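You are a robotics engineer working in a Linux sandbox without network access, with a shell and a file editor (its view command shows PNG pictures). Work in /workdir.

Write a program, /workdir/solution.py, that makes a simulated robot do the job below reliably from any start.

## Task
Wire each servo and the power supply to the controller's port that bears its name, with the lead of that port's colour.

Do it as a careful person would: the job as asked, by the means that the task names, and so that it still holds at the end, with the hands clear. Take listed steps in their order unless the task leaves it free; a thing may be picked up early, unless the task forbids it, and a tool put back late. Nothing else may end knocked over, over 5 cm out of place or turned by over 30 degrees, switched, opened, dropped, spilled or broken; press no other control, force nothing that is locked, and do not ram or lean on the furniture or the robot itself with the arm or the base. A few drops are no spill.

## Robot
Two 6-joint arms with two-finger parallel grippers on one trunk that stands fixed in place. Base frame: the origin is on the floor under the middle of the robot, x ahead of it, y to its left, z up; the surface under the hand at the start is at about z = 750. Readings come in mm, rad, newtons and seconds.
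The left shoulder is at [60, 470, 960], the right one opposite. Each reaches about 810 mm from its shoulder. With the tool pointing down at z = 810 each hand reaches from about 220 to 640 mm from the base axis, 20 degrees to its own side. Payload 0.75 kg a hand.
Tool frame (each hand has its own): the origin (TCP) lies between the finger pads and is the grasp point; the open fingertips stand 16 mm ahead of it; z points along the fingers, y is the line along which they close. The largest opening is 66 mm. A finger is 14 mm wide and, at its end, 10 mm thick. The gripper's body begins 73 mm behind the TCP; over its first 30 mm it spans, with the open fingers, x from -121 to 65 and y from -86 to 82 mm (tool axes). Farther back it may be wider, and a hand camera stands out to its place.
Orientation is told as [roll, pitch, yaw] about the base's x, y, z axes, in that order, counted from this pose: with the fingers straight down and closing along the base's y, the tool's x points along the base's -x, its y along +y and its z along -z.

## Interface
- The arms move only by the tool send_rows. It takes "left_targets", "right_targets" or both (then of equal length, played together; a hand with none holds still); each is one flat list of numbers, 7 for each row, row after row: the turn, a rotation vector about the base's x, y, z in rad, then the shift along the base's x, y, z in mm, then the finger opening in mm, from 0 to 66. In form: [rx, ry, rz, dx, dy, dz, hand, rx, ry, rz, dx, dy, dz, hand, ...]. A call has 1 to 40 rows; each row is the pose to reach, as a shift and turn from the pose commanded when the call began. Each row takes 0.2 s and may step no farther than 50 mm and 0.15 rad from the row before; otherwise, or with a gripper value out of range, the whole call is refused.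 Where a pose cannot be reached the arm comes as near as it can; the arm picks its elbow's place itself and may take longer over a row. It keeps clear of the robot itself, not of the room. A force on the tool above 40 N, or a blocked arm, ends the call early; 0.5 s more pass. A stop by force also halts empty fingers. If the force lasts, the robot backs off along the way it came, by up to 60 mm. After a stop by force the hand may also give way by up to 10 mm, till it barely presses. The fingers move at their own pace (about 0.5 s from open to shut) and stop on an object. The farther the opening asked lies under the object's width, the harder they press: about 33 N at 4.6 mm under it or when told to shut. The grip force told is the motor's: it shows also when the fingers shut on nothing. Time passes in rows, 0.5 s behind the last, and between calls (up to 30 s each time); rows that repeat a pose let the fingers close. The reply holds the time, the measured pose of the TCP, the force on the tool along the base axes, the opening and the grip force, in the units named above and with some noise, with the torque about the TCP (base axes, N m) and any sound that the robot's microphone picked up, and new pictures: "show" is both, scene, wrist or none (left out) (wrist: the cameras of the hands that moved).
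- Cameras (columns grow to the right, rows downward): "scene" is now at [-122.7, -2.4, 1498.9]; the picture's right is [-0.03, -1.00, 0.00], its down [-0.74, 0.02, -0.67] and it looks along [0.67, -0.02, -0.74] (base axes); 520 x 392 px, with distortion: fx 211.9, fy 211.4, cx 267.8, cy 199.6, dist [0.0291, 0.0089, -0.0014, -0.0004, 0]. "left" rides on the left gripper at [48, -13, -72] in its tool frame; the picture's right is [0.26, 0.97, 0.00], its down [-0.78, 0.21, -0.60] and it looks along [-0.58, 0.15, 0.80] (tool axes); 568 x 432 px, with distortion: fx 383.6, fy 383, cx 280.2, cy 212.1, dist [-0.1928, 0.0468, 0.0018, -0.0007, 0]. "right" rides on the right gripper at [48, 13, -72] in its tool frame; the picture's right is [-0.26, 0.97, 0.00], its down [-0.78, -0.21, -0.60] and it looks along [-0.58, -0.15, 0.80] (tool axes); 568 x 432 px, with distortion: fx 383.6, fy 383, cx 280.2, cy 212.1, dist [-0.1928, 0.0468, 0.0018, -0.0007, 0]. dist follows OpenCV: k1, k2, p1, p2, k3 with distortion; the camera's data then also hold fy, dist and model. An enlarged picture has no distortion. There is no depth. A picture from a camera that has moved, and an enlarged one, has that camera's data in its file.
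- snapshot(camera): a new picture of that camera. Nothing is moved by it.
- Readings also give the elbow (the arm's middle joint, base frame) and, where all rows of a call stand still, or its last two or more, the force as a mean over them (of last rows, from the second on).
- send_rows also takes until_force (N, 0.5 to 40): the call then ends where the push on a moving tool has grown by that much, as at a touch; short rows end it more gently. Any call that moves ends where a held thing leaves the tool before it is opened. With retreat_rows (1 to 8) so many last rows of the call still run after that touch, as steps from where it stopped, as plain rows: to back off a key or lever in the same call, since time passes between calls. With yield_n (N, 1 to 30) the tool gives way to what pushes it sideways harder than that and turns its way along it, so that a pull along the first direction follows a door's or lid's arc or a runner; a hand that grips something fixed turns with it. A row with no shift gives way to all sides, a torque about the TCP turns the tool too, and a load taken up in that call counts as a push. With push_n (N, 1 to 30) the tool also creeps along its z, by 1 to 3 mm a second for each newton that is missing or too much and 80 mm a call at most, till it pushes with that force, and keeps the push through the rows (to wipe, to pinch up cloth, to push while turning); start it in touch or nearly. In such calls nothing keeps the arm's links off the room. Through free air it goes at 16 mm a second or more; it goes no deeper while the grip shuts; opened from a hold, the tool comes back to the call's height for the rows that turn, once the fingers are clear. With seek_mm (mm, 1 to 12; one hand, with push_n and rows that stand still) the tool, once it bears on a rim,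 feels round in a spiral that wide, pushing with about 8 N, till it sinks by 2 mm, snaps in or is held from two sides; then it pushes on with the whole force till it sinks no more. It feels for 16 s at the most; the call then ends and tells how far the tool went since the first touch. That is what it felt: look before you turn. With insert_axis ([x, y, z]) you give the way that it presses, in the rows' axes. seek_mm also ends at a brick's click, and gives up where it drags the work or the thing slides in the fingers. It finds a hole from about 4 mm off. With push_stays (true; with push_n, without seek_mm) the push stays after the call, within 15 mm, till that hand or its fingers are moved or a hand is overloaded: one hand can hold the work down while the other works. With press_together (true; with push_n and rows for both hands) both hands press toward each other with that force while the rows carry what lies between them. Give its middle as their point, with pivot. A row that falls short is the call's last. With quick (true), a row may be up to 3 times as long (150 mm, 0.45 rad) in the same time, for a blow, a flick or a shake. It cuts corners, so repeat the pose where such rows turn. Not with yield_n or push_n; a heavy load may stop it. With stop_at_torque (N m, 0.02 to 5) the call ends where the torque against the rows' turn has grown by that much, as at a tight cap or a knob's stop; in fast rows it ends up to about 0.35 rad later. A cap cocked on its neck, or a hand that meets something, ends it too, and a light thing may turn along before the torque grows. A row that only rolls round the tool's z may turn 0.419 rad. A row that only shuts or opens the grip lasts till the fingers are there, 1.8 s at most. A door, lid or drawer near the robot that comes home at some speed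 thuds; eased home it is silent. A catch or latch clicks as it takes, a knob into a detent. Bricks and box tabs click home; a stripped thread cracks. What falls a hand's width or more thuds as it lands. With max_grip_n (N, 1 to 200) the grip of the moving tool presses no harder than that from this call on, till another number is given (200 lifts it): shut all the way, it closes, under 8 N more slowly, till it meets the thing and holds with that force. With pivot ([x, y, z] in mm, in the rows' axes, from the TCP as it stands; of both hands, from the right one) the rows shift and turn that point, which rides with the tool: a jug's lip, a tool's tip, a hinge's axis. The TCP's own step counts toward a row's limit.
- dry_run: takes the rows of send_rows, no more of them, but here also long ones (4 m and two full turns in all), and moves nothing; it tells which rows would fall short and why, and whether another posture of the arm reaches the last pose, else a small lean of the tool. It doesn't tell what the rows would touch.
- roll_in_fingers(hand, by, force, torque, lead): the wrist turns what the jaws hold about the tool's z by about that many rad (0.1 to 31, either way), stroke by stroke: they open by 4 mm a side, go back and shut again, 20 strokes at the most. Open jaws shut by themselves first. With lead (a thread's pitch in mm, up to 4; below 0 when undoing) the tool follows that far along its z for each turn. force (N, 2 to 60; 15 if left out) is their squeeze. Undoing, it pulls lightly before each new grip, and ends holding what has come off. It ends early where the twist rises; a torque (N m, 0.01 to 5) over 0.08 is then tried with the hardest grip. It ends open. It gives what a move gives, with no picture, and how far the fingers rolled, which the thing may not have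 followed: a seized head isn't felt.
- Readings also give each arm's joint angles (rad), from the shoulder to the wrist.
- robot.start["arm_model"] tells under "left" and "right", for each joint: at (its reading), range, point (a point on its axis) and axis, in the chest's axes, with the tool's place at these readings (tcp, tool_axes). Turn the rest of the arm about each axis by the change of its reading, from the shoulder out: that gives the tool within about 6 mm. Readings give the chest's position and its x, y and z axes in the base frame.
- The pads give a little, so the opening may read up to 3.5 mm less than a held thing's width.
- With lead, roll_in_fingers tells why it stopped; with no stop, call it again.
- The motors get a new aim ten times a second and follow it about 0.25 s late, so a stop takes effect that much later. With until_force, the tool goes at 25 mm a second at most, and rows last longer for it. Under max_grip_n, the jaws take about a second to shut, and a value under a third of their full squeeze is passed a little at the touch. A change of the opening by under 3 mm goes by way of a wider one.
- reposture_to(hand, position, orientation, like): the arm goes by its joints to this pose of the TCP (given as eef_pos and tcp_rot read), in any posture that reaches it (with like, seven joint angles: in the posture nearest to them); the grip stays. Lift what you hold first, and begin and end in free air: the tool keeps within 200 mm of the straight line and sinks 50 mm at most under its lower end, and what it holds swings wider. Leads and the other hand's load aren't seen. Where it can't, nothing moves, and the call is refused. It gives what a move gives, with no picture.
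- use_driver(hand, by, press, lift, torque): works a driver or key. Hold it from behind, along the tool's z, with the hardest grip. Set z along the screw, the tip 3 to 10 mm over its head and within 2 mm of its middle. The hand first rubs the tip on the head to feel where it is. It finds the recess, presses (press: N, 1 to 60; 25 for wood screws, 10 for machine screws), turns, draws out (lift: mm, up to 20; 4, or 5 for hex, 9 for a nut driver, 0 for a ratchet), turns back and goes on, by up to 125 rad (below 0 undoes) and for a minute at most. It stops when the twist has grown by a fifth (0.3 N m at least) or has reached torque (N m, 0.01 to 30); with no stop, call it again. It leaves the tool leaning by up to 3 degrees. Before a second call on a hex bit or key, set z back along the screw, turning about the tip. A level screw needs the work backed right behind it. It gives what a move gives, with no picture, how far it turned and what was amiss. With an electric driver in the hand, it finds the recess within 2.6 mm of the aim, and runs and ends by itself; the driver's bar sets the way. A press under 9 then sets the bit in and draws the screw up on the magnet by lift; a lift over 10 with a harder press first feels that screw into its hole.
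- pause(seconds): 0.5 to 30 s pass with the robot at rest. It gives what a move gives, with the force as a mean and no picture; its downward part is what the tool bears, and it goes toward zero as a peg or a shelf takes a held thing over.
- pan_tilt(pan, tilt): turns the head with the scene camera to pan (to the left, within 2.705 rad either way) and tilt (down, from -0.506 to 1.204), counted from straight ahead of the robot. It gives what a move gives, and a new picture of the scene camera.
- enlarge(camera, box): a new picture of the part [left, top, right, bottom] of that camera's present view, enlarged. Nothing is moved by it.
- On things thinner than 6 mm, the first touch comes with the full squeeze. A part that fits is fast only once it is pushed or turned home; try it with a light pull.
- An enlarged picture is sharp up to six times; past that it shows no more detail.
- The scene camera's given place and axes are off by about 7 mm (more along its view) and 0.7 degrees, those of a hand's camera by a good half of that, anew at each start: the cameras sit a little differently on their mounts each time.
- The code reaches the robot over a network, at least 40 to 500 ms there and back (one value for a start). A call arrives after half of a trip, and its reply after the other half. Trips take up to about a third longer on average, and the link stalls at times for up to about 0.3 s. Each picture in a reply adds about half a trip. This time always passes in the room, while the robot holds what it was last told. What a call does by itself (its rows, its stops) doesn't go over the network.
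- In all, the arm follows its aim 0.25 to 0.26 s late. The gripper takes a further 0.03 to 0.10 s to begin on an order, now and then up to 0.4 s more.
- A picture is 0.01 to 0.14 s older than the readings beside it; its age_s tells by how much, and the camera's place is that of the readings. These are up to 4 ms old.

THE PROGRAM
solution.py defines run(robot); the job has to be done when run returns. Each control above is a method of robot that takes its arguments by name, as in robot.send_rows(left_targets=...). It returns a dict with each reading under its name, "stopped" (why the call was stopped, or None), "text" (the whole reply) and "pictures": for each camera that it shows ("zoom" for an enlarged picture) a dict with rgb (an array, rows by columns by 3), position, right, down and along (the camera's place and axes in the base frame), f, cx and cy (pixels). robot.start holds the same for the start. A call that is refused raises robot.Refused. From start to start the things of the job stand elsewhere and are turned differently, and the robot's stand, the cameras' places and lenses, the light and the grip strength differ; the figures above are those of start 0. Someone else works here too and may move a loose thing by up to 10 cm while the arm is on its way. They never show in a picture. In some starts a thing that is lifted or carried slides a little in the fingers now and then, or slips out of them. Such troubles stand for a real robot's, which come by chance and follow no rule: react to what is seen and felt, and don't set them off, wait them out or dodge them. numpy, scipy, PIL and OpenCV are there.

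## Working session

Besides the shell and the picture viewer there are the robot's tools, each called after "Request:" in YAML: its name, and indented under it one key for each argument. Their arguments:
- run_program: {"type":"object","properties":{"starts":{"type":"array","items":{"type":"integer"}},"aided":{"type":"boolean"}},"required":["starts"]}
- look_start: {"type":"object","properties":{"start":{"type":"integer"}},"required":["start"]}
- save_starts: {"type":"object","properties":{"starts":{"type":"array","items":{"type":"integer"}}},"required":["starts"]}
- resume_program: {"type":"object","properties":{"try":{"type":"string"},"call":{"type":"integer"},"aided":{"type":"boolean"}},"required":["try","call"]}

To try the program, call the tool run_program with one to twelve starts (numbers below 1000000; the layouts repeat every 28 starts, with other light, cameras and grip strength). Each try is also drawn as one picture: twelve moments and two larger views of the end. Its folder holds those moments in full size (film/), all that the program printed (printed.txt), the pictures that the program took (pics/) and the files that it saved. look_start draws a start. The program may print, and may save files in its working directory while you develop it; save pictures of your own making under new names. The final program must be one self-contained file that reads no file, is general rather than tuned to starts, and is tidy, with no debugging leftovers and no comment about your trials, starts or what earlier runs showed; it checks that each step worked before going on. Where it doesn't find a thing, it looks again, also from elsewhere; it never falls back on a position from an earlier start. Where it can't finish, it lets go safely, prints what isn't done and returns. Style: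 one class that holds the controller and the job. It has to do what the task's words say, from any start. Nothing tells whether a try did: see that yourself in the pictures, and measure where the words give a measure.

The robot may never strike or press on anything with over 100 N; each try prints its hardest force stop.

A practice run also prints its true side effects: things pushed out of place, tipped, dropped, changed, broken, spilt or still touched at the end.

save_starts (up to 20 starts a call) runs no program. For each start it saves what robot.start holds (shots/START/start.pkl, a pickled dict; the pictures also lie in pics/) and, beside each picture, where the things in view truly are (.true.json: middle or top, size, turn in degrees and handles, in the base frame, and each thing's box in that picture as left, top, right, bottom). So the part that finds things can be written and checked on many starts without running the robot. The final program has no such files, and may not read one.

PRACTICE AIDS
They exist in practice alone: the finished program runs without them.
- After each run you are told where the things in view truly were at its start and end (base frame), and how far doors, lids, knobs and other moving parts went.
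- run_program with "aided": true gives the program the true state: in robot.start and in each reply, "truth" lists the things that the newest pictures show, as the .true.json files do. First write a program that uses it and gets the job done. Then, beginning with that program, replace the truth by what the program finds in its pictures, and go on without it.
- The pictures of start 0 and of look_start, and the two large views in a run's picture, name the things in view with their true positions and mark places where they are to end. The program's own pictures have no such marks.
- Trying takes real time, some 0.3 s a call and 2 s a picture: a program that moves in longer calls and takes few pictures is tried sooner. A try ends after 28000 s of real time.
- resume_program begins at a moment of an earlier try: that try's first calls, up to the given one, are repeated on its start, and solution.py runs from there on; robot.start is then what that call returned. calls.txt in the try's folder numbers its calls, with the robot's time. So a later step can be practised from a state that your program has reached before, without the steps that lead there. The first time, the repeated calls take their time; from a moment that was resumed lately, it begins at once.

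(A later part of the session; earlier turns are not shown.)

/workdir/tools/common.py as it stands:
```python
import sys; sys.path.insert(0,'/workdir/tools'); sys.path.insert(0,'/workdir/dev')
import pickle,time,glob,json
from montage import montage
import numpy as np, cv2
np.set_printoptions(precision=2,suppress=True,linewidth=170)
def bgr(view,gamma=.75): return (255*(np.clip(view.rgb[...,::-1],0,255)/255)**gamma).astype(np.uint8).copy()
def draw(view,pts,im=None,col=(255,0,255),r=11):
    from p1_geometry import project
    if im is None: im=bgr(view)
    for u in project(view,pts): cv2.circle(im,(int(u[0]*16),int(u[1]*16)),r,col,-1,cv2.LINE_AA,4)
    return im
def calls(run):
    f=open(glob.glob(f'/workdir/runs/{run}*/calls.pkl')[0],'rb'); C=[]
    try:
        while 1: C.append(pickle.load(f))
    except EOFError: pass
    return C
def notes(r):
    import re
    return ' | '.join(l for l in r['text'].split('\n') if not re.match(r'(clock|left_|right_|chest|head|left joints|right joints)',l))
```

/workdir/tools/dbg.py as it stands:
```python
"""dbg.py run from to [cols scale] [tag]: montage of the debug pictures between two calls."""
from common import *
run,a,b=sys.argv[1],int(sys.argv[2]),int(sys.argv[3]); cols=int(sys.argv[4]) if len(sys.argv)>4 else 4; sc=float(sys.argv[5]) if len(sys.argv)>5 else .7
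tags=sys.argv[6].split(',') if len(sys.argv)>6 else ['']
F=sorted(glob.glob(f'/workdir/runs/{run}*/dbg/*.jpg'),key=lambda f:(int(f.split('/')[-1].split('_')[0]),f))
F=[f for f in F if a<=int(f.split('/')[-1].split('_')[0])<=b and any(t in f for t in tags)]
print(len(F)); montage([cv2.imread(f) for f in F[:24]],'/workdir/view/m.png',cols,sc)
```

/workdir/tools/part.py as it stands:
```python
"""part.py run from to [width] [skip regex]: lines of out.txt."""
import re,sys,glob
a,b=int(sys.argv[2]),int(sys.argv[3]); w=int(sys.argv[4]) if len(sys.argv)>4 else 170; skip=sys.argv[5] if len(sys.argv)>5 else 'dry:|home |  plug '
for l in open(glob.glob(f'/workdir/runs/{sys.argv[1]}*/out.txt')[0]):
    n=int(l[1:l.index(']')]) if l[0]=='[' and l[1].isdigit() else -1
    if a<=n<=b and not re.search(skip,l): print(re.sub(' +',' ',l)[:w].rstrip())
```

Request:
run_program:
  starts: [7308,7309,7313,7316,7317,7318,7320,7322,7323,7325,7327,7329]

```text
start 7308: the program ran to its end; ended at 1242 s after 594 calls; force stops 0; side effects: none; picture: runs/029_start7308/film.png
truly, at the start (base frame, mm): green lead middle [318.0, -58.0, 753.0]; green plug middle [324.0, 176.0, 756.0], turned -1.0 degrees; green plug middle [313.0, -292.0, 756.0], turned 179.0 degrees; red lead middle [379.0, -30.0, 753.0]; red plug middle [370.0, 204.0, 756.0], turned 2.0 degrees; red plug middle [387.0, -265.0, 756.0], turned -178.0 degrees; yellow lead middle [265.0, 65.0, 754.0]; yellow plug middle [289.0, 278.0, 756.0], turned -41.0 degrees; yellow plug middle [288.0, -161.0, 756.0], turned 168.0 degrees; blue lead middle [287.0, 61.0, 753.0]; blue plug middle [334.0, 290.0, 756.0], turned -14.0 degrees; blue plug middle [244.0, -169.0, 756.0], turned 170.0 degrees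; flat brush middle [620.0, 115.0, 754.0], turned -2.0 degrees; liner brush middle [615.0, 50.0, 753.0], turned 3.0 degrees; small canvas panel middle [633.0, -238.0, 755.0], turned -92.0 degrees; small canvas panel middle [635.0, -235.0, 752.0], turned -88.0 degrees
truly, at the end (base frame, mm): green lead middle [299.0, -48.0, 770.0]; green plug middle [408.0, 73.0, 796.0], turned -90.0 degrees; green plug middle [408.0, -165.0, 796.0], turned -90.0 degrees; red lead middle [303.0, 157.0, 771.0]; red plug middle [409.0, 285.0, 796.0], turned -90.0 degrees; red plug middle [409.0, 31.0, 796.0], turned -90.0 degrees; yellow lead middle [302.0, -141.0, 772.0]; yellow plug middle [408.0, -11.0, 796.0], turned -90.0 degrees; yellow plug middle [408.0, -270.0, 796.0], turned -90.0 degrees; blue lead middle [299.0, 62.0, 771.0]; blue plug middle [408.0, 175.0, 797.0], turned -90.0 degrees; blue plug middle [408.0, -53.0, 796.0], turned -90.0 degrees
truly, parts that move: black turntable turns from 0 (shut) to 360 (open) degrees: -0 at the start, -0 to -0 on the way, -0 at the end
All leads are plugged in.
steps 12 failed 0 short: [0.0, -0.1, -0.1, 0.1, -0.1, 0.2, -0.0, -0.1]

start 7309: the program ran to its end; ended at 1367 s after 640 calls; force stops 0; side effects: none; picture: runs/029_start7309/film.png
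truly, at the start (base frame, mm): green lead middle [431.0, 21.0, 754.0]; green plug middle [427.0, 251.0, 756.0], turned 14.0 degrees; green plug middle [430.0, -211.0, 756.0], turned -174.0 degrees; red lead middle [474.0, 151.0, 753.0]; red plug middle [474.0, 386.0, 756.0], turned 0.0 degrees; red plug middle [475.0, -84.0, 756.0], turned -180.0 degrees; yellow lead middle [404.0, 134.0, 753.0]; yellow plug middle [399.0, 368.0, 756.0], turned 1.0 degrees; yellow plug middle [407.0, -100.0, 756.0], turned -179.0 degrees; blue lead middle [433.0, 24.0, 753.0]; blue plug middle [351.0, 241.0, 756.0], turned 21.0 degrees; blue plug middle [485.0, -203.0, 756.0], turned -166.0 degrees
truly, at the end (base frame, mm): green lead middle [400.0, 3.0, 771.0]; green plug middle [508.0, 123.0, 796.0], turned -90.0 degrees; green plug middle [508.0, -115.0, 797.0], turned -90.0 degrees; red lead middle [402.0, 205.0, 772.0]; red plug middle [509.0, 335.0, 796.0], turned -90.0 degrees; red plug middle [509.0, 81.0, 796.0], turned -90.0 degrees; yellow lead middle [403.0, -92.0, 771.0]; yellow plug middle [508.0, 39.0, 796.0], turned -90.0 degrees; yellow plug middle [508.0, -220.0, 796.0], turned -90.0 degrees; blue lead middle [398.0, 109.0, 770.0]; blue plug middle [508.0, 225.0, 796.0], turned -90.0 degrees; blue plug middle [508.0, -3.0, 795.0], turned -90.0 degrees
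truly, parts that move: top drawer cabinet drawer slides from 0 (shut) to 455 (open) mm: 0 at the start, 0 to 0 on the way, 0 at the end; black turntable turns from 0 (shut) to 360 (open) degrees: -0 at the start, -0 to -0 on the way, -0 at the end
a plug slipped out of the fingers; looking again
a plug slipped out of the fingers; looking again
All leads are plugged in.
steps 14 failed 2 short: [-0.1, -0.4, -0.5, -0.6, -0.3, -0.6, -0.4, -0.4]

start 7313: the program ran to its end; ended at 1301 s after 658 calls; force stops 0; side effects: none; picture: runs/029_start7313/film.png
truly, at the start (base frame, mm): green lead middle [416.0, -125.0, 753.0]; green plug middle [396.0, 108.0, 756.0], turned 5.0 degrees; green plug middle [436.0, -359.0, 756.0], turned -175.0 degrees; red lead middle [443.0, 18.0, 753.0]; red plug middle [441.0, 253.0, 756.0], turned 0.0 degrees; red plug middle [444.0, -217.0, 756.0], turned -180.0 degrees; yellow lead middle [343.0, 31.0, 753.0]; yellow plug middle [326.0, 265.0, 756.0], turned 4.0 degrees; yellow plug middle [360.0, -203.0, 756.0], turned -176.0 degrees; blue lead middle [299.0, -140.0, 753.0]; blue plug middle [301.0, 94.0, 756.0], turned -1.0 degrees; blue plug middle [296.0, -375.0, 756.0], turned 179.0 degrees; flat brush middle [670.0, 65.0, 754.0], turned -2.0 degrees; liner brush middle [665.0, 0.0, 753.0], turned 3.0 degrees
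truly, at the end (base frame, mm): green lead middle [350.0, -93.0, 770.0]; green plug middle [458.0, 23.0, 796.0], turned -90.0 degrees; green plug middle [458.0, -214.0, 796.0], turned -92.0 degrees; red lead middle [352.0, 106.0, 771.0]; red plug middle [459.0, 235.0, 796.0], turned -90.0 degrees; red plug middle [459.0, -19.0, 796.0], turned -90.0 degrees; yellow lead middle [353.0, -193.0, 771.0]; yellow plug middle [458.0, -61.0, 796.0], turned -90.0 degrees; yellow plug middle [458.0, -320.0, 796.0], turned -90.0 degrees; blue lead middle [350.0, 13.0, 769.0]; blue plug middle [458.0, 125.0, 796.0], turned -90.0 degrees; blue plug middle [458.0, -103.0, 796.0], turned -90.0 degrees
truly, parts that move: top drawer cabinet drawer slides from 0 (shut) to 455 (open) mm: 0 at the start, 0 to 0 on the way, 0 at the end; black turntable turns from 0 (shut) to 360 (open) degrees: -0 at the start, -0 to -0 on the way, -0 at the end
All leads are plugged in.
steps 14 failed 0 short: [-0.1, -0.3, -0.2, -0.3, -0.3, -0.0, -0.2, 0.2]

start 7316: the program ran to its end; ended at 1382 s after 668 calls; force stops 0; side effects: rig blue lead a on the floor; rig blue lead b on the floor; picture: runs/029_start7316/film.png
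truly, at the start (base frame, mm): green lead middle [449.0, -91.0, 753.0]; green plug middle [450.0, 144.0, 756.0], turned 1.0 degrees; green plug middle [455.0, -324.0, 756.0], turned -171.0 degrees; red lead middle [470.0, -5.0, 753.0]; red plug middle [477.0, 230.0, 756.0], turned -2.0 degrees; red plug middle [466.0, -240.0, 756.0], turned 180.0 degrees; yellow lead middle [371.0, 67.0, 754.0]; yellow plug middle [371.0, 301.0, 756.0], turned 0.0 degrees; yellow plug middle [385.0, -167.0, 756.0], turned -177.0 degrees; blue lead middle [388.0, -7.0, 757.0]; blue plug middle [502.0, 189.0, 762.0], turned -51.0 degrees; blue plug middle [355.0, -233.0, 756.0], turned -173.0 degrees
truly, at the end (base frame, mm): green lead middle [400.0, -99.0, 770.0]; green plug middle [508.0, 23.0, 796.0], turned -90.0 degrees; green plug middle [508.0, -215.0, 795.0], turned -90.0 degrees; red lead middle [403.0, 108.0, 771.0]; red plug middle [509.0, 235.0, 797.0], turned -90.0 degrees; red plug middle [509.0, -19.0, 796.0], turned -90.0 degrees; yellow lead middle [403.0, -190.0, 773.0]; yellow plug middle [508.0, -61.0, 797.0], turned -90.0 degrees; yellow plug middle [508.0, -320.0, 796.0], turned -90.0 degrees
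truly, parts that move: top drawer cabinet drawer slides from 0 (shut) to 455 (open) mm: 0 at the start, 0 to 0 on the way, 0 at the end; black turntable turns from 0 (shut) to 360 (open) degrees: -0 at the start, -0 to -0 on the way, -0 at the end
Not done: the blue lead at its port, the blue lead at its device
steps 12 failed 0 short: [None, -0.1, -0.0, 0.1, None, 0.6, 0.1, -0.4]

start 7317: the program ran to its end; ended at 1201 s after 613 calls; force stops 0; side effects: none; picture: runs/029_start7317/film.png
truly, at the start (base frame, mm): green lead middle [460.0, 75.0, 753.0]; green plug middle [423.0, 307.0, 756.0], turned 9.0 degrees; green plug middle [492.0, -156.0, 756.0], turned -180.0 degrees; red lead middle [482.0, 168.0, 753.0]; red plug middle [492.0, 403.0, 756.0], turned -3.0 degrees; red plug middle [466.0, -66.0, 757.0], turned 169.0 degrees; yellow lead middle [406.0, 254.0, 753.0]; yellow plug middle [408.0, 488.0, 756.0], turned -1.0 degrees; yellow plug middle [408.0, 19.0, 756.0], turned -180.0 degrees; blue lead middle [381.0, 26.0, 753.0]; blue plug middle [359.0, 259.0, 756.0], turned 5.0 degrees; blue plug middle [403.0, -208.0, 756.0], turned -175.0 degrees
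truly, at the end (base frame, mm): green lead middle [400.0, 52.0, 771.0]; green plug middle [508.0, 173.0, 797.0], turned -90.0 degrees; green plug middle [508.0, -65.0, 796.0], turned -90.0 degrees; red lead middle [402.0, 256.0, 772.0]; red plug middle [509.0, 385.0, 797.0], turned -90.0 degrees; red plug middle [509.0, 131.0, 796.0], turned -90.0 degrees; yellow lead middle [403.0, -42.0, 772.0]; yellow plug middle [508.0, 89.0, 796.0], turned -90.0 degrees; yellow plug middle [508.0, -170.0, 796.0], turned -90.0 degrees; blue lead middle [398.0, 160.0, 771.0]; blue plug middle [508.0, 275.0, 797.0], turned -90.0 degrees; blue plug middle [508.0, 47.0, 796.0], turned -90.0 degrees
truly, parts that move: top drawer cabinet drawer slides from 0 (shut) to 455 (open) mm: 0 at the start, 0 to 0 on the way, 0 at the end; black turntable turns from 0 (shut) to 360 (open) degrees: -0 at the start, -0 to -0 on the way, -0 at the end
All leads are plugged in.
steps 13 failed 0 short: [-0.3, -0.3, -0.5, -0.6, -0.4, -0.7, -0.2, -0.1]

start 7318: the program ran to its end; ended at 1459 s after 678 calls; force stops 0; side effects: none; picture: runs/029_start7318/film.png
truly, at the start (base frame, mm): green lead middle [441.0, -33.0, 754.0]; green plug middle [435.0, 185.0, 756.0], turned 25.0 degrees; green plug middle [418.0, -255.0, 756.0], turned -166.0 degrees; red lead middle [475.0, 29.0, 753.0]; red plug middle [480.0, 264.0, 756.0], turned -1.0 degrees; red plug middle [469.0, -206.0, 756.0], turned 179.0 degrees; yellow lead middle [434.0, -48.0, 754.0]; yellow plug middle [400.0, 184.0, 756.0], turned 7.0 degrees; yellow plug middle [463.0, -280.0, 756.0], turned -175.0 degrees; blue lead middle [341.0, 9.0, 753.0]; blue plug middle [341.0, 244.0, 756.0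], turned 0.0 degrees; blue plug middle [340.0, -225.0, 756.0], turned 180.0 degrees
truly, at the end (base frame, mm): green lead middle [400.0, -46.0, 771.0]; green plug middle [508.0, 73.0, 797.0], turned -90.0 degrees; green plug middle [508.0, -165.0, 796.0], turned -90.0 degrees; red lead middle [403.0, 157.0, 771.0]; red plug middle [509.0, 285.0, 796.0], turned -90.0 degrees; red plug middle [509.0, 31.0, 796.0], turned -90.0 degrees; yellow lead middle [403.0, -141.0, 771.0]; yellow plug middle [508.0, -11.0, 796.0], turned -90.0 degrees; yellow plug middle [508.0, -270.0, 796.0], turned -90.0 degrees; blue lead middle [398.0, 59.0, 771.0]; blue plug middle [508.0, 175.0, 797.0], turned -90.0 degrees; blue plug middle [508.0, -53.0, 796.0], turned -90.0 degrees
truly, parts that move: top drawer cabinet drawer slides from 0 (shut) to 455 (open) mm: 0 at the start, 0 to 0 on the way, 0 at the end; black turntable turns from 0 (shut) to 360 (open) degrees: -0 at the start, -0 to -0 on the way, -0 at the end
the blue plug has moved; looking again
All leads are plugged in.
steps 14 failed 1 short: [-0.3, 0.1, -0.2, -0.4, -0.3, -0.3, -0.3, 0.1]

start 7320: the program ran to its end; ended at 1117 s after 550 calls; force stops 0; side effects: rig blue lead a on the floor; rig blue lead b on the floor; picture: runs/029_start7320/film.png
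truly, at the start (base frame, mm): green lead middle [443.0, -170.0, 753.0]; green plug middle [447.0, 65.0, 756.0], turned 1.0 degrees; green plug middle [438.0, -404.0, 756.0], turned 179.0 degrees; red lead middle [482.0, 9.0, 753.0]; red plug middle [477.0, 244.0, 756.0], turned 1.0 degrees; red plug middle [487.0, -226.0, 756.0], turned -179.0 degrees; yellow lead middle [438.0, -61.0, 754.0]; yellow plug middle [422.0, 171.0, 756.0], turned -7.0 degrees; yellow plug middle [472.0, -291.0, 756.0], turned -180.0 degrees; blue lead middle [356.0, -125.0, 753.0]; blue plug middle [356.0, 109.0, 756.0], turned 0.0 degrees; blue plug middle [357.0, -360.0, 756.0], turned -180.0 degrees
truly, at the end (base frame, mm): green lead middle [400.0, -147.0, 770.0]; green plug middle [508.0, -27.0, 796.0], turned -90.0 degrees; green plug middle [508.0, -265.0, 796.0], turned -90.0 degrees; red lead middle [403.0, 57.0, 771.0]; red plug middle [509.0, 185.0, 797.0], turned -90.0 degrees; red plug middle [509.0, -69.0, 796.0], turned -90.0 degrees; yellow lead middle [403.0, -239.0, 773.0]; yellow plug middle [508.0, -111.0, 796.0], turned -90.0 degrees; yellow plug middle [508.0, -370.0, 796.0], turned -90.0 degrees
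truly, parts that move: top drawer cabinet drawer slides from 0 (shut) to 455 (open) mm: 0 at the start, 0 to 0 on the way, 0 at the end; black turntable turns from 0 (shut) to 360 (open) degrees: -0 at the start, -0 to -0 on the way, -0 at the end
Not done: the blue lead at its port, the blue lead at its device
steps 11 failed 0 short: [None, -0.2, -0.1, 0.2, None, 0.8, -0.2, -0.1]

start 7322: the program ran to its end; ended at 1210 s after 596 calls; force stops 0; side effects: none; picture: runs/029_start7322/film.png
truly, at the start (base frame, mm): green lead middle [361.0, 9.0, 753.0]; green plug middle [344.0, 242.0, 756.0], turned 5.0 degrees; green plug middle [368.0, -225.0, 756.0], turned -179.0 degrees; red lead middle [369.0, 170.0, 754.0]; red plug middle [362.0, 402.0, 756.0], turned 11.0 degrees; red plug middle [331.0, -61.0, 757.0], turned 164.0 degrees; yellow lead middle [341.0, 86.0, 753.0]; yellow plug middle [341.0, 320.0, 756.0], turned -8.0 degrees; yellow plug middle [357.0, -148.0, 756.0], turned -178.0 degrees; blue lead middle [297.0, 161.0, 753.0]; blue plug middle [321.0, 395.0, 756.0], turned -6.0 degrees; blue plug middle [273.0, -72.0, 756.0], turned 174.0 degrees; small canvas panel middle [633.0, -138.0, 755.0], turned -92.0 degrees; small canvas panel middle [635.0, -135.0, 752.0], turned -88.0 degrees; fat round brush middle [620.0, 85.0, 754.0], turned -1.0 degrees; liner brush middle [615.0, 150.0, 753.0], turned 3.0 degrees
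truly, at the end (base frame, mm): green lead middle [300.0, 52.0, 770.0]; green plug middle [408.0, 173.0, 796.0], turned -90.0 degrees; green plug middle [408.0, -65.0, 796.0], turned -90.0 degrees; red lead middle [302.0, 256.0, 772.0]; red plug middle [409.0, 385.0, 796.0], turned -90.0 degrees; red plug middle [409.0, 131.0, 796.0], turned -90.0 degrees; yellow lead middle [302.0, -42.0, 773.0]; yellow plug middle [408.0, 89.0, 796.0], turned -90.0 degrees; yellow plug middle [408.0, -170.0, 796.0], turned -90.0 degrees; blue lead middle [298.0, 159.0, 771.0]; blue plug middle [408.0, 275.0, 796.0], turned -90.0 degrees; blue plug middle [408.0, 47.0, 796.0], turned -90.0 degrees
truly, parts that move: black turntable turns from 0 (shut) to 360 (open) degrees: -0 at the start, -0 to -0 on the way, -0 at the end
All leads are plugged in.
steps 12 failed 0 short: [-0.2, -0.3, -0.3, -0.0, -0.3, -0.0, -0.3, -0.0]

start 7323: the program ran to its end; ended at 1357 s after 674 calls; force stops 0; side effects: none; picture: runs/029_start7323/film.png
truly, at the start (base frame, mm): green lead middle [438.0, -57.0, 754.0]; green plug middle [423.0, 175.0, 756.0], turned 6.0 degrees; green plug middle [473.0, -286.0, 756.0], turned -164.0 degrees; red lead middle [445.0, 61.0, 754.0]; red plug middle [444.0, 295.0, 756.0], turned 5.0 degrees; red plug middle [420.0, -172.0, 757.0], turned 168.0 degrees; yellow lead middle [391.0, 124.0, 753.0]; yellow plug middle [391.0, 359.0, 756.0], turned 0.0 degrees; yellow plug middle [391.0, -110.0, 756.0], turned 180.0 degrees; blue lead middle [363.0, -61.0, 753.0]; blue plug middle [377.0, 173.0, 756.0], turned -4.0 degrees; blue plug middle [348.0, -295.0, 756.0], turned 176.0 degrees
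truly, at the end (base frame, mm): green lead middle [401.0, -44.0, 770.0]; green plug middle [508.0, 73.0, 797.0], turned -90.0 degrees; green plug middle [508.0, -165.0, 796.0], turned -90.0 degrees; red lead middle [403.0, 155.0, 772.0]; red plug middle [509.0, 285.0, 796.0], turned -90.0 degrees; red plug middle [509.0, 31.0, 796.0], turned -90.0 degrees; yellow lead middle [403.0, -142.0, 772.0]; yellow plug middle [508.0, -11.0, 796.0], turned -90.0 degrees; yellow plug middle [508.0, -270.0, 797.0], turned -90.0 degrees; blue lead middle [399.0, 62.0, 770.0]; blue plug middle [508.0, 175.0, 796.0], turned -90.0 degrees; blue plug middle [508.0, -53.0, 796.0], turned -90.0 degrees
truly, parts that move: top drawer cabinet drawer slides from 0 (shut) to 455 (open) mm: 0 at the start, 0 to 0 on the way, 0 at the end; black turntable turns from 0 (shut) to 360 (open) degrees: -0 at the start, -0 to -0 on the way, -0 at the end
the red plug sits badly in the fingers; looking again
All leads are plugged in.
steps 15 failed 1 short: [-0.2, -0.2, -0.2, -0.5, -0.4, -0.5, -0.3, -0.4]

start 7325: the program ran to its end; ended at 1349 s after 622 calls; force stops 0; side effects: none; picture: runs/029_start7325/film.png
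truly, at the start (base frame, mm): green lead middle [380.0, -80.0, 754.0]; green plug middle [348.0, 151.0, 757.0], turned 15.0 degrees; green plug middle [390.0, -314.0, 756.0], turned -178.0 degrees; red lead middle [431.0, -50.0, 753.0]; red plug middle [436.0, 185.0, 756.0], turned -1.0 degrees; red plug middle [426.0, -284.0, 756.0], turned 179.0 degrees; yellow lead middle [384.0, 99.0, 753.0]; yellow plug middle [444.0, 324.0, 756.0], turned -12.0 degrees; yellow plug middle [363.0, -128.0, 756.0], turned -171.0 degrees; blue lead middle [321.0, -147.0, 753.0]; blue plug middle [301.0, 87.0, 756.0], turned 5.0 degrees; blue plug middle [344.0, -381.0, 756.0], turned -175.0 degrees; liner brush middle [665.0, 0.0, 753.0], turned 3.0 degrees; flat brush middle [670.0, 65.0, 754.0], turned -2.0 degrees; fat round brush middle [670.0, -65.0, 754.0], turned -1.0 degrees
truly, at the end (base frame, mm): green lead middle [350.0, -96.0, 771.0]; green plug middle [458.0, 23.0, 797.0], turned -90.0 degrees; green plug middle [458.0, -215.0, 796.0], turned -90.0 degrees; red lead middle [353.0, 108.0, 770.0]; red plug middle [459.0, 235.0, 796.0], turned -90.0 degrees; red plug middle [459.0, -19.0, 796.0], turned -90.0 degrees; yellow lead middle [353.0, -192.0, 772.0]; yellow plug middle [458.0, -61.0, 796.0], turned -90.0 degrees; yellow plug middle [458.0, -320.0, 796.0], turned -90.0 degrees; blue lead middle [350.0, 13.0, 770.0]; blue plug middle [458.0, 125.0, 797.0], turned -90.0 degrees; blue plug middle [458.0, -103.0, 796.0], turned -90.0 degrees
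truly, parts that move: top drawer cabinet drawer slides from 0 (shut) to 455 (open) mm: 0 at the start, 0 to 0 on the way, 0 at the end; black turntable turns from 0 (shut) to 360 (open) degrees: -0 at the start, -0 to -0 on the way, -0 at the end
All leads are plugged in.
steps 13 failed 0 short: [-0.3, -0.2, -0.3, -0.4, -0.5, -0.4, -0.3, 0.0]

start 7327: the program ran to its end; ended at 1263 s after 619 calls; force stops 0; side effects: none; picture: runs/029_start7327/film.png
truly, at the start (base frame, mm): green lead middle [370.0, -16.0, 753.0]; green plug middle [387.0, 216.0, 756.0], turned 0.0 degrees; green plug middle [353.0, -248.0, 756.0], turned 178.0 degrees; red lead middle [411.0, 87.0, 753.0]; red plug middle [393.0, 321.0, 756.0], turned 4.0 degrees; red plug middle [429.0, -147.0, 756.0], turned -176.0 degrees; yellow lead middle [342.0, 69.0, 754.0]; yellow plug middle [319.0, 301.0, 756.0], turned 11.0 degrees; yellow plug middle [371.0, -162.0, 757.0], turned -164.0 degrees; blue lead middle [365.0, -46.0, 754.0]; blue plug middle [284.0, 173.0, 756.0], turned 26.0 degrees; blue plug middle [413.0, -274.0, 756.0], turned -177.0 degrees
truly, at the end (base frame, mm): green lead middle [350.0, -49.0, 770.0]; green plug middle [458.0, 73.0, 796.0], turned -90.0 degrees; green plug middle [458.0, -165.0, 796.0], turned -90.0 degrees; red lead middle [352.0, 156.0, 772.0]; red plug middle [459.0, 285.0, 797.0], turned -90.0 degrees; red plug middle [459.0, 31.0, 796.0], turned -90.0 degrees; yellow lead middle [353.0, -140.0, 773.0]; yellow plug middle [458.0, -11.0, 796.0], turned -90.0 degrees; yellow plug middle [458.0, -270.0, 796.0], turned -91.0 degrees; blue lead middle [348.0, 60.0, 771.0]; blue plug middle [458.0, 175.0, 797.0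], turned -90.0 degrees; blue plug middle [458.0, -53.0, 796.0], turned -90.0 degrees
truly, parts that move: top drawer cabinet drawer slides from 0 (shut) to 455 (open) mm: 0 at the start, 0 to 0 on the way, 0 at the end; black turntable turns from 0 (shut) to 360 (open) degrees: -0 at the start, -0 to -0 on the way, -0 at the end
All leads are plugged in.
steps 13 failed 0 short: [-0.1, -0.2, -0.2, 0.0, -0.1, -0.0, -0.1, -0.1]

start 7329: the program ran to its end; ended at 1920 s after 958 calls; force stops 0; side effects: none; picture: runs/029_start7329/film.png
truly, at the start (base frame, mm): green lead middle [423.0, -116.0, 753.0]; green plug middle [448.0, 117.0, 756.0], turned -6.0 degrees; green plug middle [398.0, -350.0, 756.0], turned 174.0 degrees; red lead middle [492.0, -35.0, 754.0]; red plug middle [495.0, 199.0, 756.0], turned 3.0 degrees; red plug middle [482.0, -268.0, 756.0], turned 179.0 degrees; yellow lead middle [479.0, 51.0, 754.0]; yellow plug middle [473.0, 283.0, 756.0], turned 1.0 degrees; yellow plug middle [543.0, -165.0, 765.0], turned -144.0 degrees; blue lead middle [383.0, -9.0, 753.0]; blue plug middle [380.0, 224.0, 756.0], turned 3.0 degrees; blue plug middle [338.0, -236.0, 756.0], turned 156.0 degrees
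truly, at the end (base frame, mm): green lead middle [399.0, -96.0, 771.0]; green plug middle [508.0, 23.0, 796.0], turned -90.0 degrees; green plug middle [508.0, -215.0, 796.0], turned -90.0 degrees; red lead middle [404.0, 109.0, 771.0]; red plug middle [509.0, 235.0, 797.0], turned -90.0 degrees; red plug middle [509.0, -19.0, 796.0], turned -90.0 degrees; yellow lead middle [403.0, -190.0, 771.0]; yellow plug middle [508.0, -61.0, 796.0], turned -89.0 degrees; yellow plug middle [508.0, -320.0, 796.0], turned -90.0 degrees; blue lead middle [399.0, 11.0, 771.0]; blue plug middle [508.0, 125.0, 797.0], turned -90.0 degrees; blue plug middle [508.0, -103.0, 796.0], turned -90.0 degrees
truly, parts that move: top drawer cabinet drawer slides from 0 (shut) to 455 (open) mm: 0 at the start, 0 to 0 on the way, 0 at the end; black turntable turns from 0 (shut) to 360 (open) degrees: -0 at the start, -0 to -0 on the way, -0 at the end
the green plug did not go in; looking again
All leads are plugged in.
steps 19 failed 1 short: [-0.2, -0.1, -0.3, -0.4, -0.2, -0.4, 0.1, -0.2]
```

```bash
cd /workdir/tools; python3 sum.py 029_start7316 029_start7320 | cut -c1-230; cat seq.py | head -5; python3 dbg.py 029_start7316 0 330 2 0.8 survey; cp ../view/m.png ../view/a.png;  python3 dbg.py 029_start7320 0 260 2 0.8 survey; cp ../view/m.png ../view/b.png
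```

```text
== 029_start7316 Not done: the blue lead at its port, the blue lead at its device steps 12 failed 0 short: [None, -0.1, -0.0, 0.1, None, 0.6, 0.1, -0.4]
 [34]fingers0.43
[63] move L y-152,342>-21 (22,0,0,1) 3.1 lay[-95. 830. 8.5] [ 0. 0. 90.]
[95] move L b-24,234>165 (22,0,-30,0) 4.3 => move L (33,0,-15,0) 4.1 lay[-145. 860. 8.5] [ 0. 0. 90.] [125]<heard: thud, thud>
[136] move L r-50,271>275 (11,-8,0,1) 3.9 lay[-55. 905. 8.5] [-0.2 0. 90. ]
[177] conn R g-69,-285>-176 (18,0,15,0) 0.4 snap
[225] conn L g-73,152>63 (33,0,-15,0) 1.1 [261]NOSNAP [280]NOSNAP [301]NOSNAP
[320] conn L g-29,95>63 (33,0,0,1) 0.7 snap
[373] move L y-66,368>-280 (33,0,0,1) 4.4 lay[-95. -70. 8.5] [ 0. 0. -60.]
[412] conn R y-94,-70>-280 (13,0,0,-3) 0.5 snap
[469] conn R y-140,107>-21 (23,0,0,1) 0.2 snap
[518] move L r-36,442>21 (33,0,0,1) 4.0 lay[-115. -100. 8.5] [ -0.1 0. -60. ]
[559] conn R r-115,-101>21 (33,0,0,1) 0.6 snap
[616] conn L r-82,350>275 (18,0,0,1) 0.0 snap
== 029_start7320 Not done: the blue lead at its port, the blue lead at its device steps 11 failed 0 short: [None, -0.2, -0.1, 0.2, None, 0.8, -0.2, -0.1]
[57] move L y-102,262>-21 (22,0,0,1) 3.1 lay[-95. 830. 8.5] [ 0. 0. 90.]
[97] move L b-168,200>165 (11,0,0,1) 3.2 lay[-145. 860. 8.5] [ 0. 0. 90.] [120]<heard: thud, thud>
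[133] move L r-47,335>275 (11,-8,0,1) 3.8 lay[-55. 905. 8.5] [ 1.7 0. 90. ]
[177] conn R g-86,-315>-176 (18,0,15,0) 0.7 snap
[224] conn R g-76,135>63 (28,0,0,1) 0.8 snap
[275] move L y-109,361>-280 (33,0,0,1) 4.4 lay[-85. -25. 8.5] [ 0. 0. -60.]
[315] conn R y-86,-25>-280 (13,0,0,-3) 0.7 snap
[365] conn R y-144,104>-21 (18,0,0,1) 0.0 snap
[416] move L r-65,446>21 (33,0,0,1) 4.5 lay[-75. 110. 8.5] [ -0.5 0. -15. ]
[451] conn R r-73,105>21 (28,0,15,0) 1.6 => conn R (33,0,15,0) 1.6 [472]nolearn snap
[500] conn L r-122,412>275 (18,0,0,1) 0.0 snap
"""seq.py out n cols scale run...: the first n surveys of each run."""
from common import *
n,cols,sc=int(sys.argv[2]),int(sys.argv[3]),float(sys.argv[4]); ims=[]
for run in sys.argv[5:]:
    F=sorted(glob.glob(f'/workdir/runs/{run}*/dbg/*survey.jpg'),key=lambda f:int(f.split('/')[-1].split('_')[0]))
6
5
```

View /workdir/view/a.png

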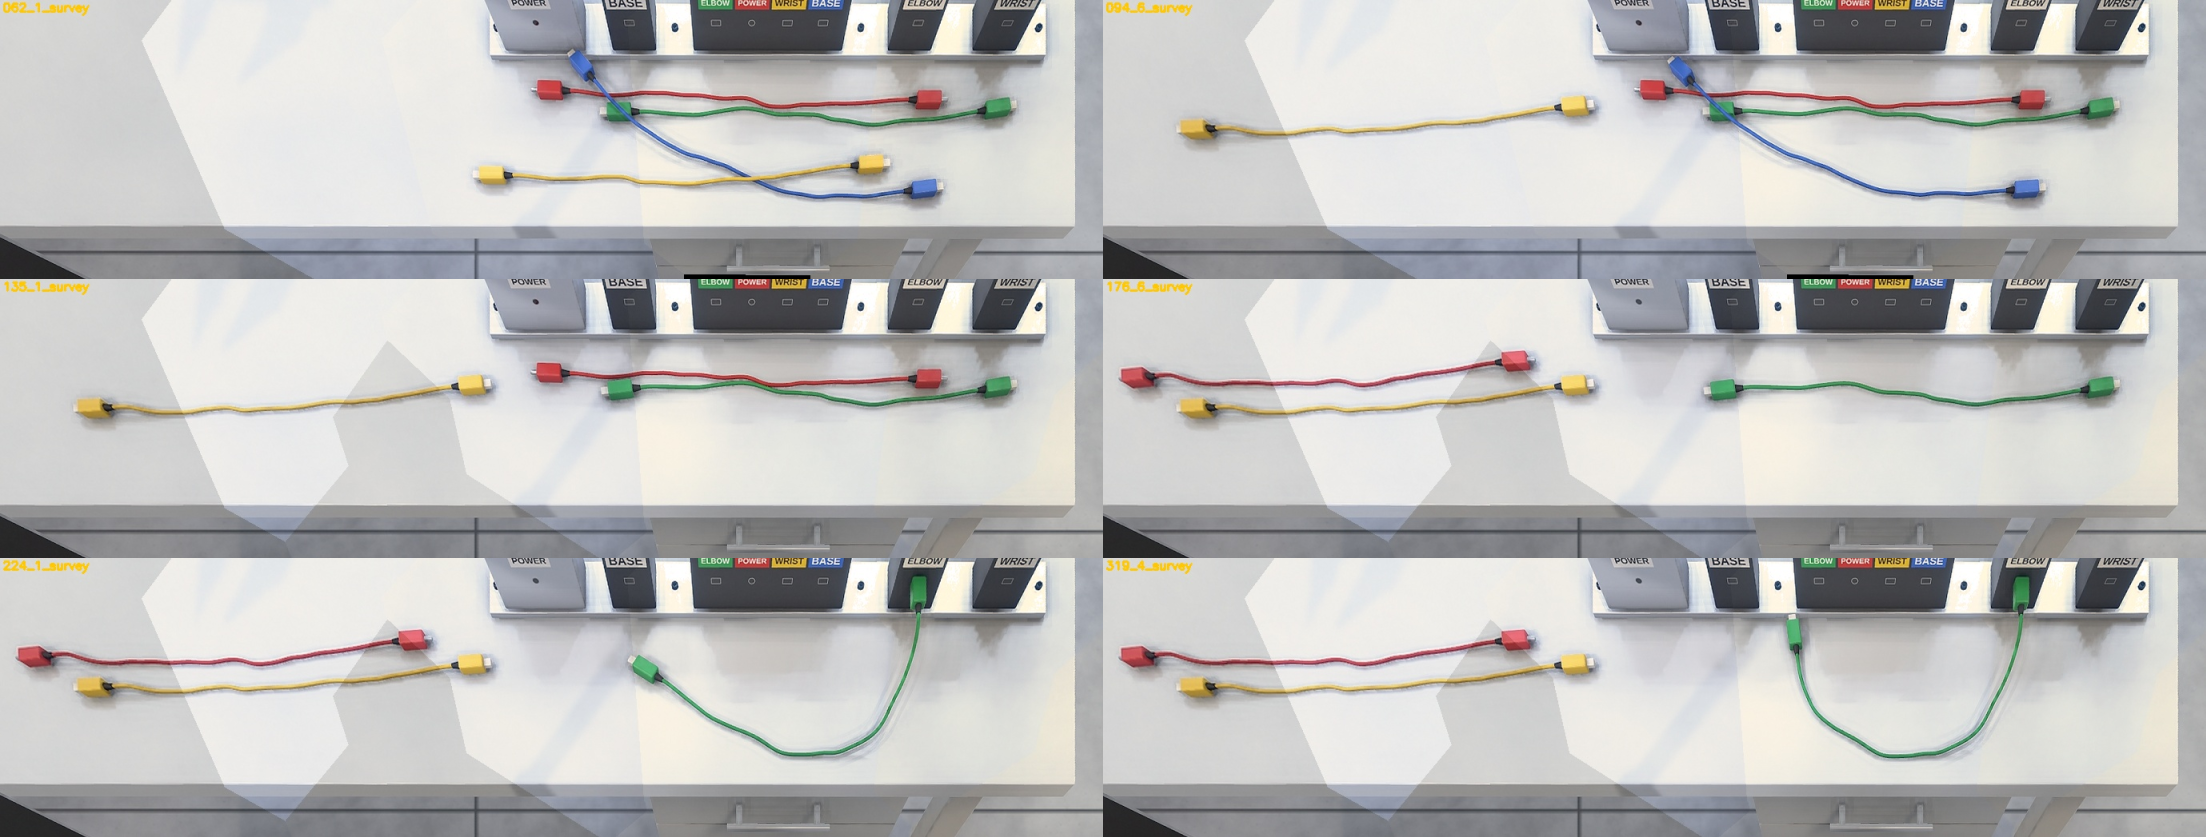

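View /workdir/view/b.png

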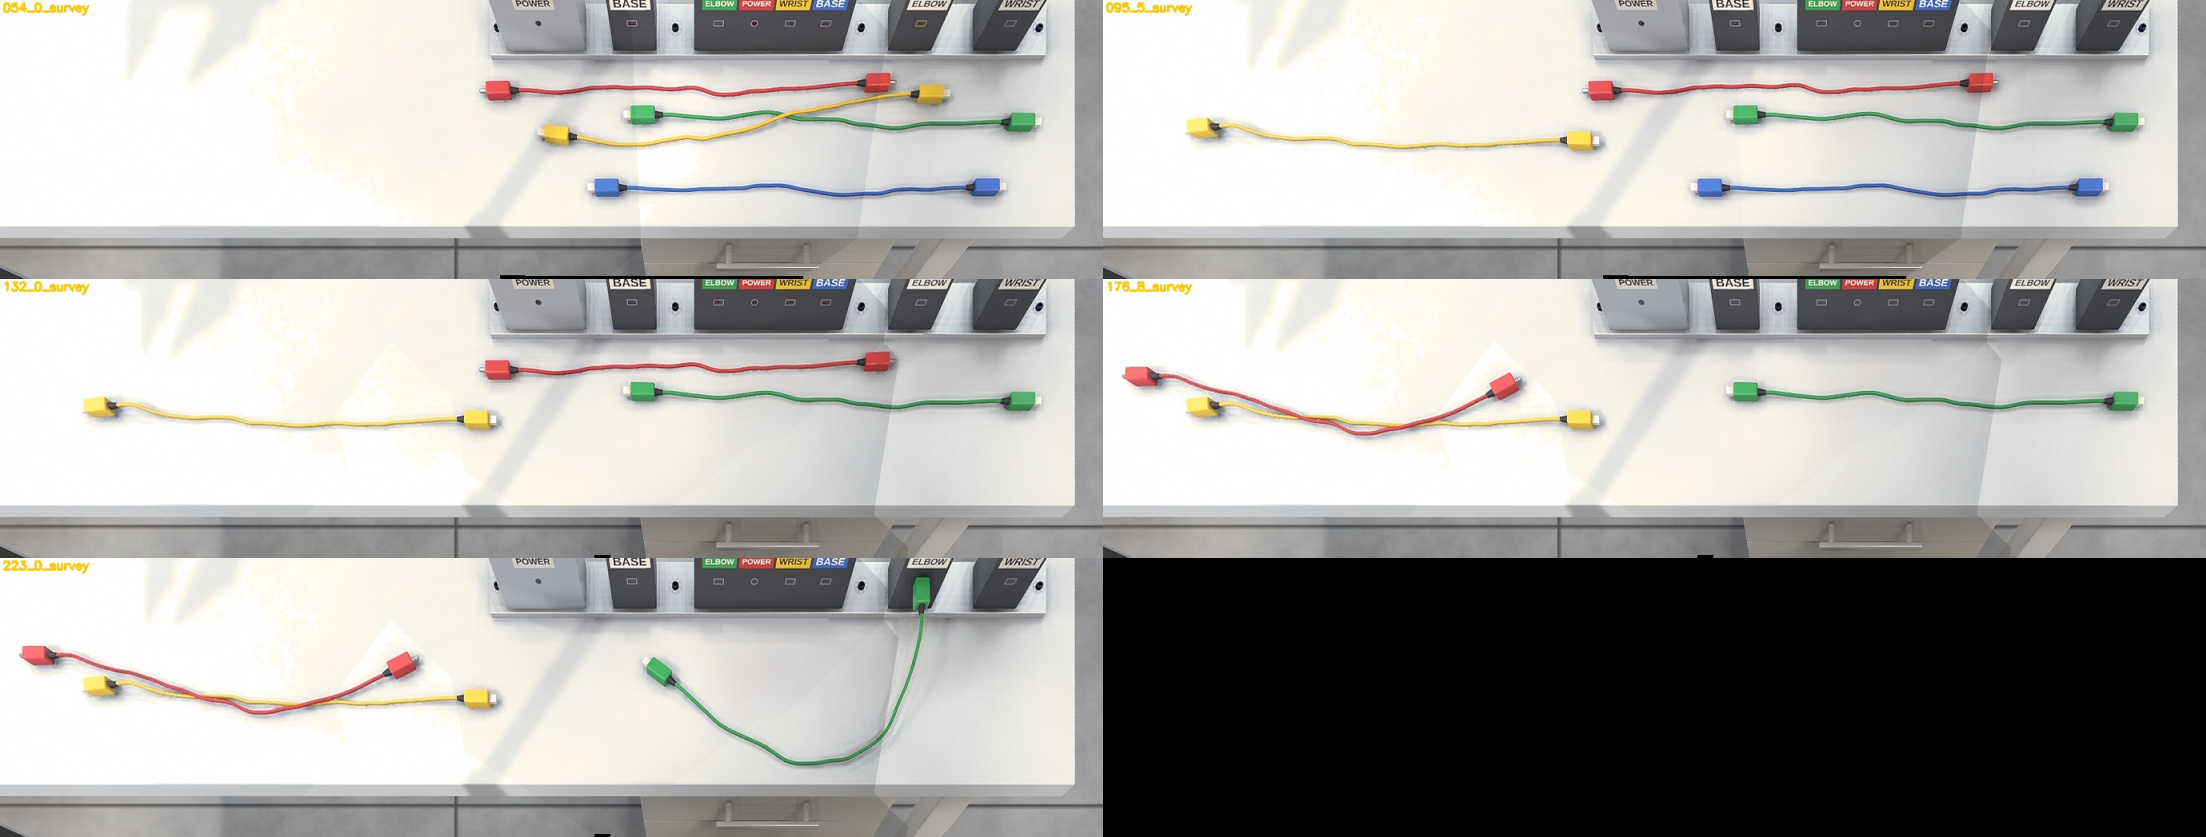

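```bash
cd /workdir/tools; python3 part.py 029_start7316 108 127 170; python3 part.py 029_start7320 104 122 170; ls ../runs/029_start7320/film; sed -n '110,122p' ../runs/029_start7320/calls.txt | cut -c1-150; grep -h "route\|lay down" ../runs/02[89]*/out.txt | grep -A1 "lay down at \[-145. *8[0-9][0-9]\|lay down at \[-145. *9" | grep route | cut -c1-140 | head -30
```

```text
[108] see blue [-27.1 238. 8.9] [ 0.2 8.8 44.8] 77 0.99
[110] go left [-33.5 234.5 20.2] miss [ 0.2 0.1 -0. 0. 1. -0.6] F [-5.4, 4.9, 1.5]
[111] closed 15.0 before [-2. 0.9 14. ] [ 8.8 32.7 17.9]
[113] go left [-44.3 227.8 48. ] miss [-0.6 -0.2 -0.1 2.4 -0.7 0.5] F [5.9, -5.5, -3.8]
[115] held [-1. 0. 12.3] [ 0. 34.4 -0.7] 44 0.94 at [-41.3 231.5 36.9] w 14.9
[116] lay down at [-145. 860. 8.5] [ 0. 0. 90.] tool [-145. 852.2 18.1] 5.27
[116] route [(-84, 209, 153), (-150, 103, 412), (-150, 143, 412)] [1. 0.6 0.5 1.7 0.3]
[119] go left [-145. 852.2 33.6] miss [ 0. -0.1 0.6 1.3 2.7 4.1] F [-4.6, -2.9, 2.1]
[120] go left [-145. 852.2 33.1] miss [ 0. -0.3 0.1 0.5 1.2 1.6] F [-3.8, -2.2, 1.2]
[122] go left [-145. 852.2 18.1] miss [ 0. 0.1 0.2 -1.4 0.1 -0.5] F [-2.7, -1.9, 2.4]
[125] NOTE: heard: thud, thud [4.5, 4.7, -4.4]
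[105] run_up left [-168.3 197. 32.3] gain 1 miss [-0.1 0. 0.2 0.1 -0.2 0.1] F [0.2, -0.7, 2.8]
[107] see blue [-168.6 202.2 5.1] [ 1.2 -3.2 89.8] 78 1.0
[108] go left [-168.6 200.2 17.6] miss [-0.1 0.1 -0.3 -0.2 0.5 -0.9] F [0.0, -0.6, 1.8]
[109] closed 15.0 before [ 0. 0.3 13.7] [ 1.2 7.8 -0.3]
[111] go left [-168.3 194. 47.5] miss [-0.1 -0.2 0.1 -1. 1.1 -0.6] F [0.2, 1.3, -3.3]
[113] held [ 0.7 0.1 11.7] [-0.2 10.2 -0.4] 52 1.0 at [-167.2 194.1 37.1] w 15.0
[114] lay down at [-145. 860. 8.5] [ 0. 0. 90.] tool [-144.9 858.6 20.1] 4.18
[114] route [(-151, 177, 156), (-152, 72, 414), (-152, 112, 414)] [0.8 0.6 0.4 1.2 0.3]
[117] go left [-144.9 858.6 35.6] miss [-0. 0.2 -0.1 0.7 -0.5 0.6] F [-0.5, -0.3, 2.6]
[118] go left [-144.9 858.6 35.1] miss [-0. -0.2 -0.2 1. 0.7 1.5] F [-4.2, -2.4, 2.0]
[119] go left [-144.9 858.6 20.1] miss [ 0.2 -0.5 0.2 1.3 1.3 -1.7] F [-2.2, -2.4, 5.9]
[120] NOTE: heard: thud, thud [0.3, 0.7, 0.3]
00_0s.png
01_35s.png
02_78s.png
03_124s.png
04_176s.png
05_258s.png
06_368s.png
07_514s.png
08_719s.png
09_848s.png
10_993s.png
11_1117s.png
110 231.4 s send_rows
111 233.3 s send_rows
112 234.5 s pause
113 234.7 s snapshot
114 236.0 s dry_run
115 245.1 s send_rows
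116 251.5 s send_rows
117 253.0 s send_rows
118 254.1 s send_rows
119 255.8 s send_rows
120 258.2 s send_rows
121 260.1 s send_rows
122 262.2 s send_rows
[76]   route [(-152, 181, 157), (-152, 76, 414), (-152, 116, 414)] [0.6 0.2 0.1 1.1 0.2]
[120]   route [(-151, 116, 155), (-151, 11, 413), (-151, 51, 413)] [0.8 0.6 0.4 1.2 0.2]
[78]   route [(-143, 130, 157), (-152, 25, 414), (-152, 65, 414)] [0.8 0.3 0.1 1.4 0.3]
[71]   route [(-151, 154, 156), (-152, 49, 414), (-152, 89, 414)] [0.1 0.1 0.2 0.4 0.5]
[76]   route [(-151, 152, 155), (-151, 47, 413), (-151, 87, 413)] [0.  0.1 0.4 0.3 0.7]
[72]   route [(-131, 151, 155), (-151, 46, 413), (-151, 86, 413)] [0.  0.1 0.1 0.4 0.5]
[74]   route [(-152, 142, 157), (-152, 37, 414), (-152, 77, 414)] [0.3 0.1 0.1 0.8 0.2]
[73]   route [(-152, 190, 157), (-152, 85, 414), (-152, 125, 414)] [0.7 0.2 0.4 1.5 0.5]
[114]   route [(-151, 176, 154), (-151, 71, 413), (-151, 111, 413)] [0.7 0.3 0.1 1.3 0.2]
[73]   route [(-151, 113, 155), (-151, 8, 413), (-151, 48, 413)] [0.  0.1 0.3 0.3 0.9]
[106]   route [(-151, 182, 156), (-152, 77, 414), (-152, 117, 414)] [0.3 0.1 0.1 0.7 0.2]
[83]   route [(-151, 179, 153), (-150, 74, 411), (-150, 114, 411)] [0.1 0.1 0.3 0.8 0.5]
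[113]   route [(-94, 262, 155), (-151, 157, 413), (-151, 197, 413)] [0.3 0.2 0.1 0.6 0.2]
[112]   route [(-151, 162, 156), (-152, 57, 413), (-152, 97, 413)] [0.  0.1 0.1 0.4 0.5]
[81]   route [(-151, 112, 156), (-151, 7, 413), (-151, 47, 413)] [0.8 0.6 0.4 1.2 0.2]
[116]   route [(-84, 209, 153), (-150, 103, 412), (-150, 143, 412)] [1.  0.6 0.5 1.7 0.3]
[77]   route [(-151, 120, 155), (-151, 15, 413), (-151, 55, 413)] [0.1 0.1 0.2 0.6 0.5]
[75]   route [(-151, 215, 156), (-152, 110, 414), (-152, 150, 414)] [0.  0.1 0.1 0.4 0.2]
[114]   route [(-151, 177, 156), (-152, 72, 414), (-152, 112, 414)] [0.8 0.6 0.4 1.2 0.3]
[73]   route [(-112, 268, 155), (-151, 163, 413), (-151, 203, 413)] [0.  0.1 0.1 0.2 0.3]
[71]   route [(-149, 136, 157), (-152, 31, 414), (-152, 71, 414)] [0.5 0.3 0.1 0.8 0.2]
[111]   route [(-152, 116, 157), (-153, 11, 415), (-153, 51, 415)] [0.5 0.3 0.1 0.9 0.3]
[118]   route [(-151, 152, 155), (-151, 47, 413), (-151, 87, 413)] [0.  0.1 0.1 0.4 0.2]
[76]   route [(-143, 235, 154), (-151, 130, 412), (-151, 170, 412)] [0.5 0.3 0.1 0.9 0.2]
```

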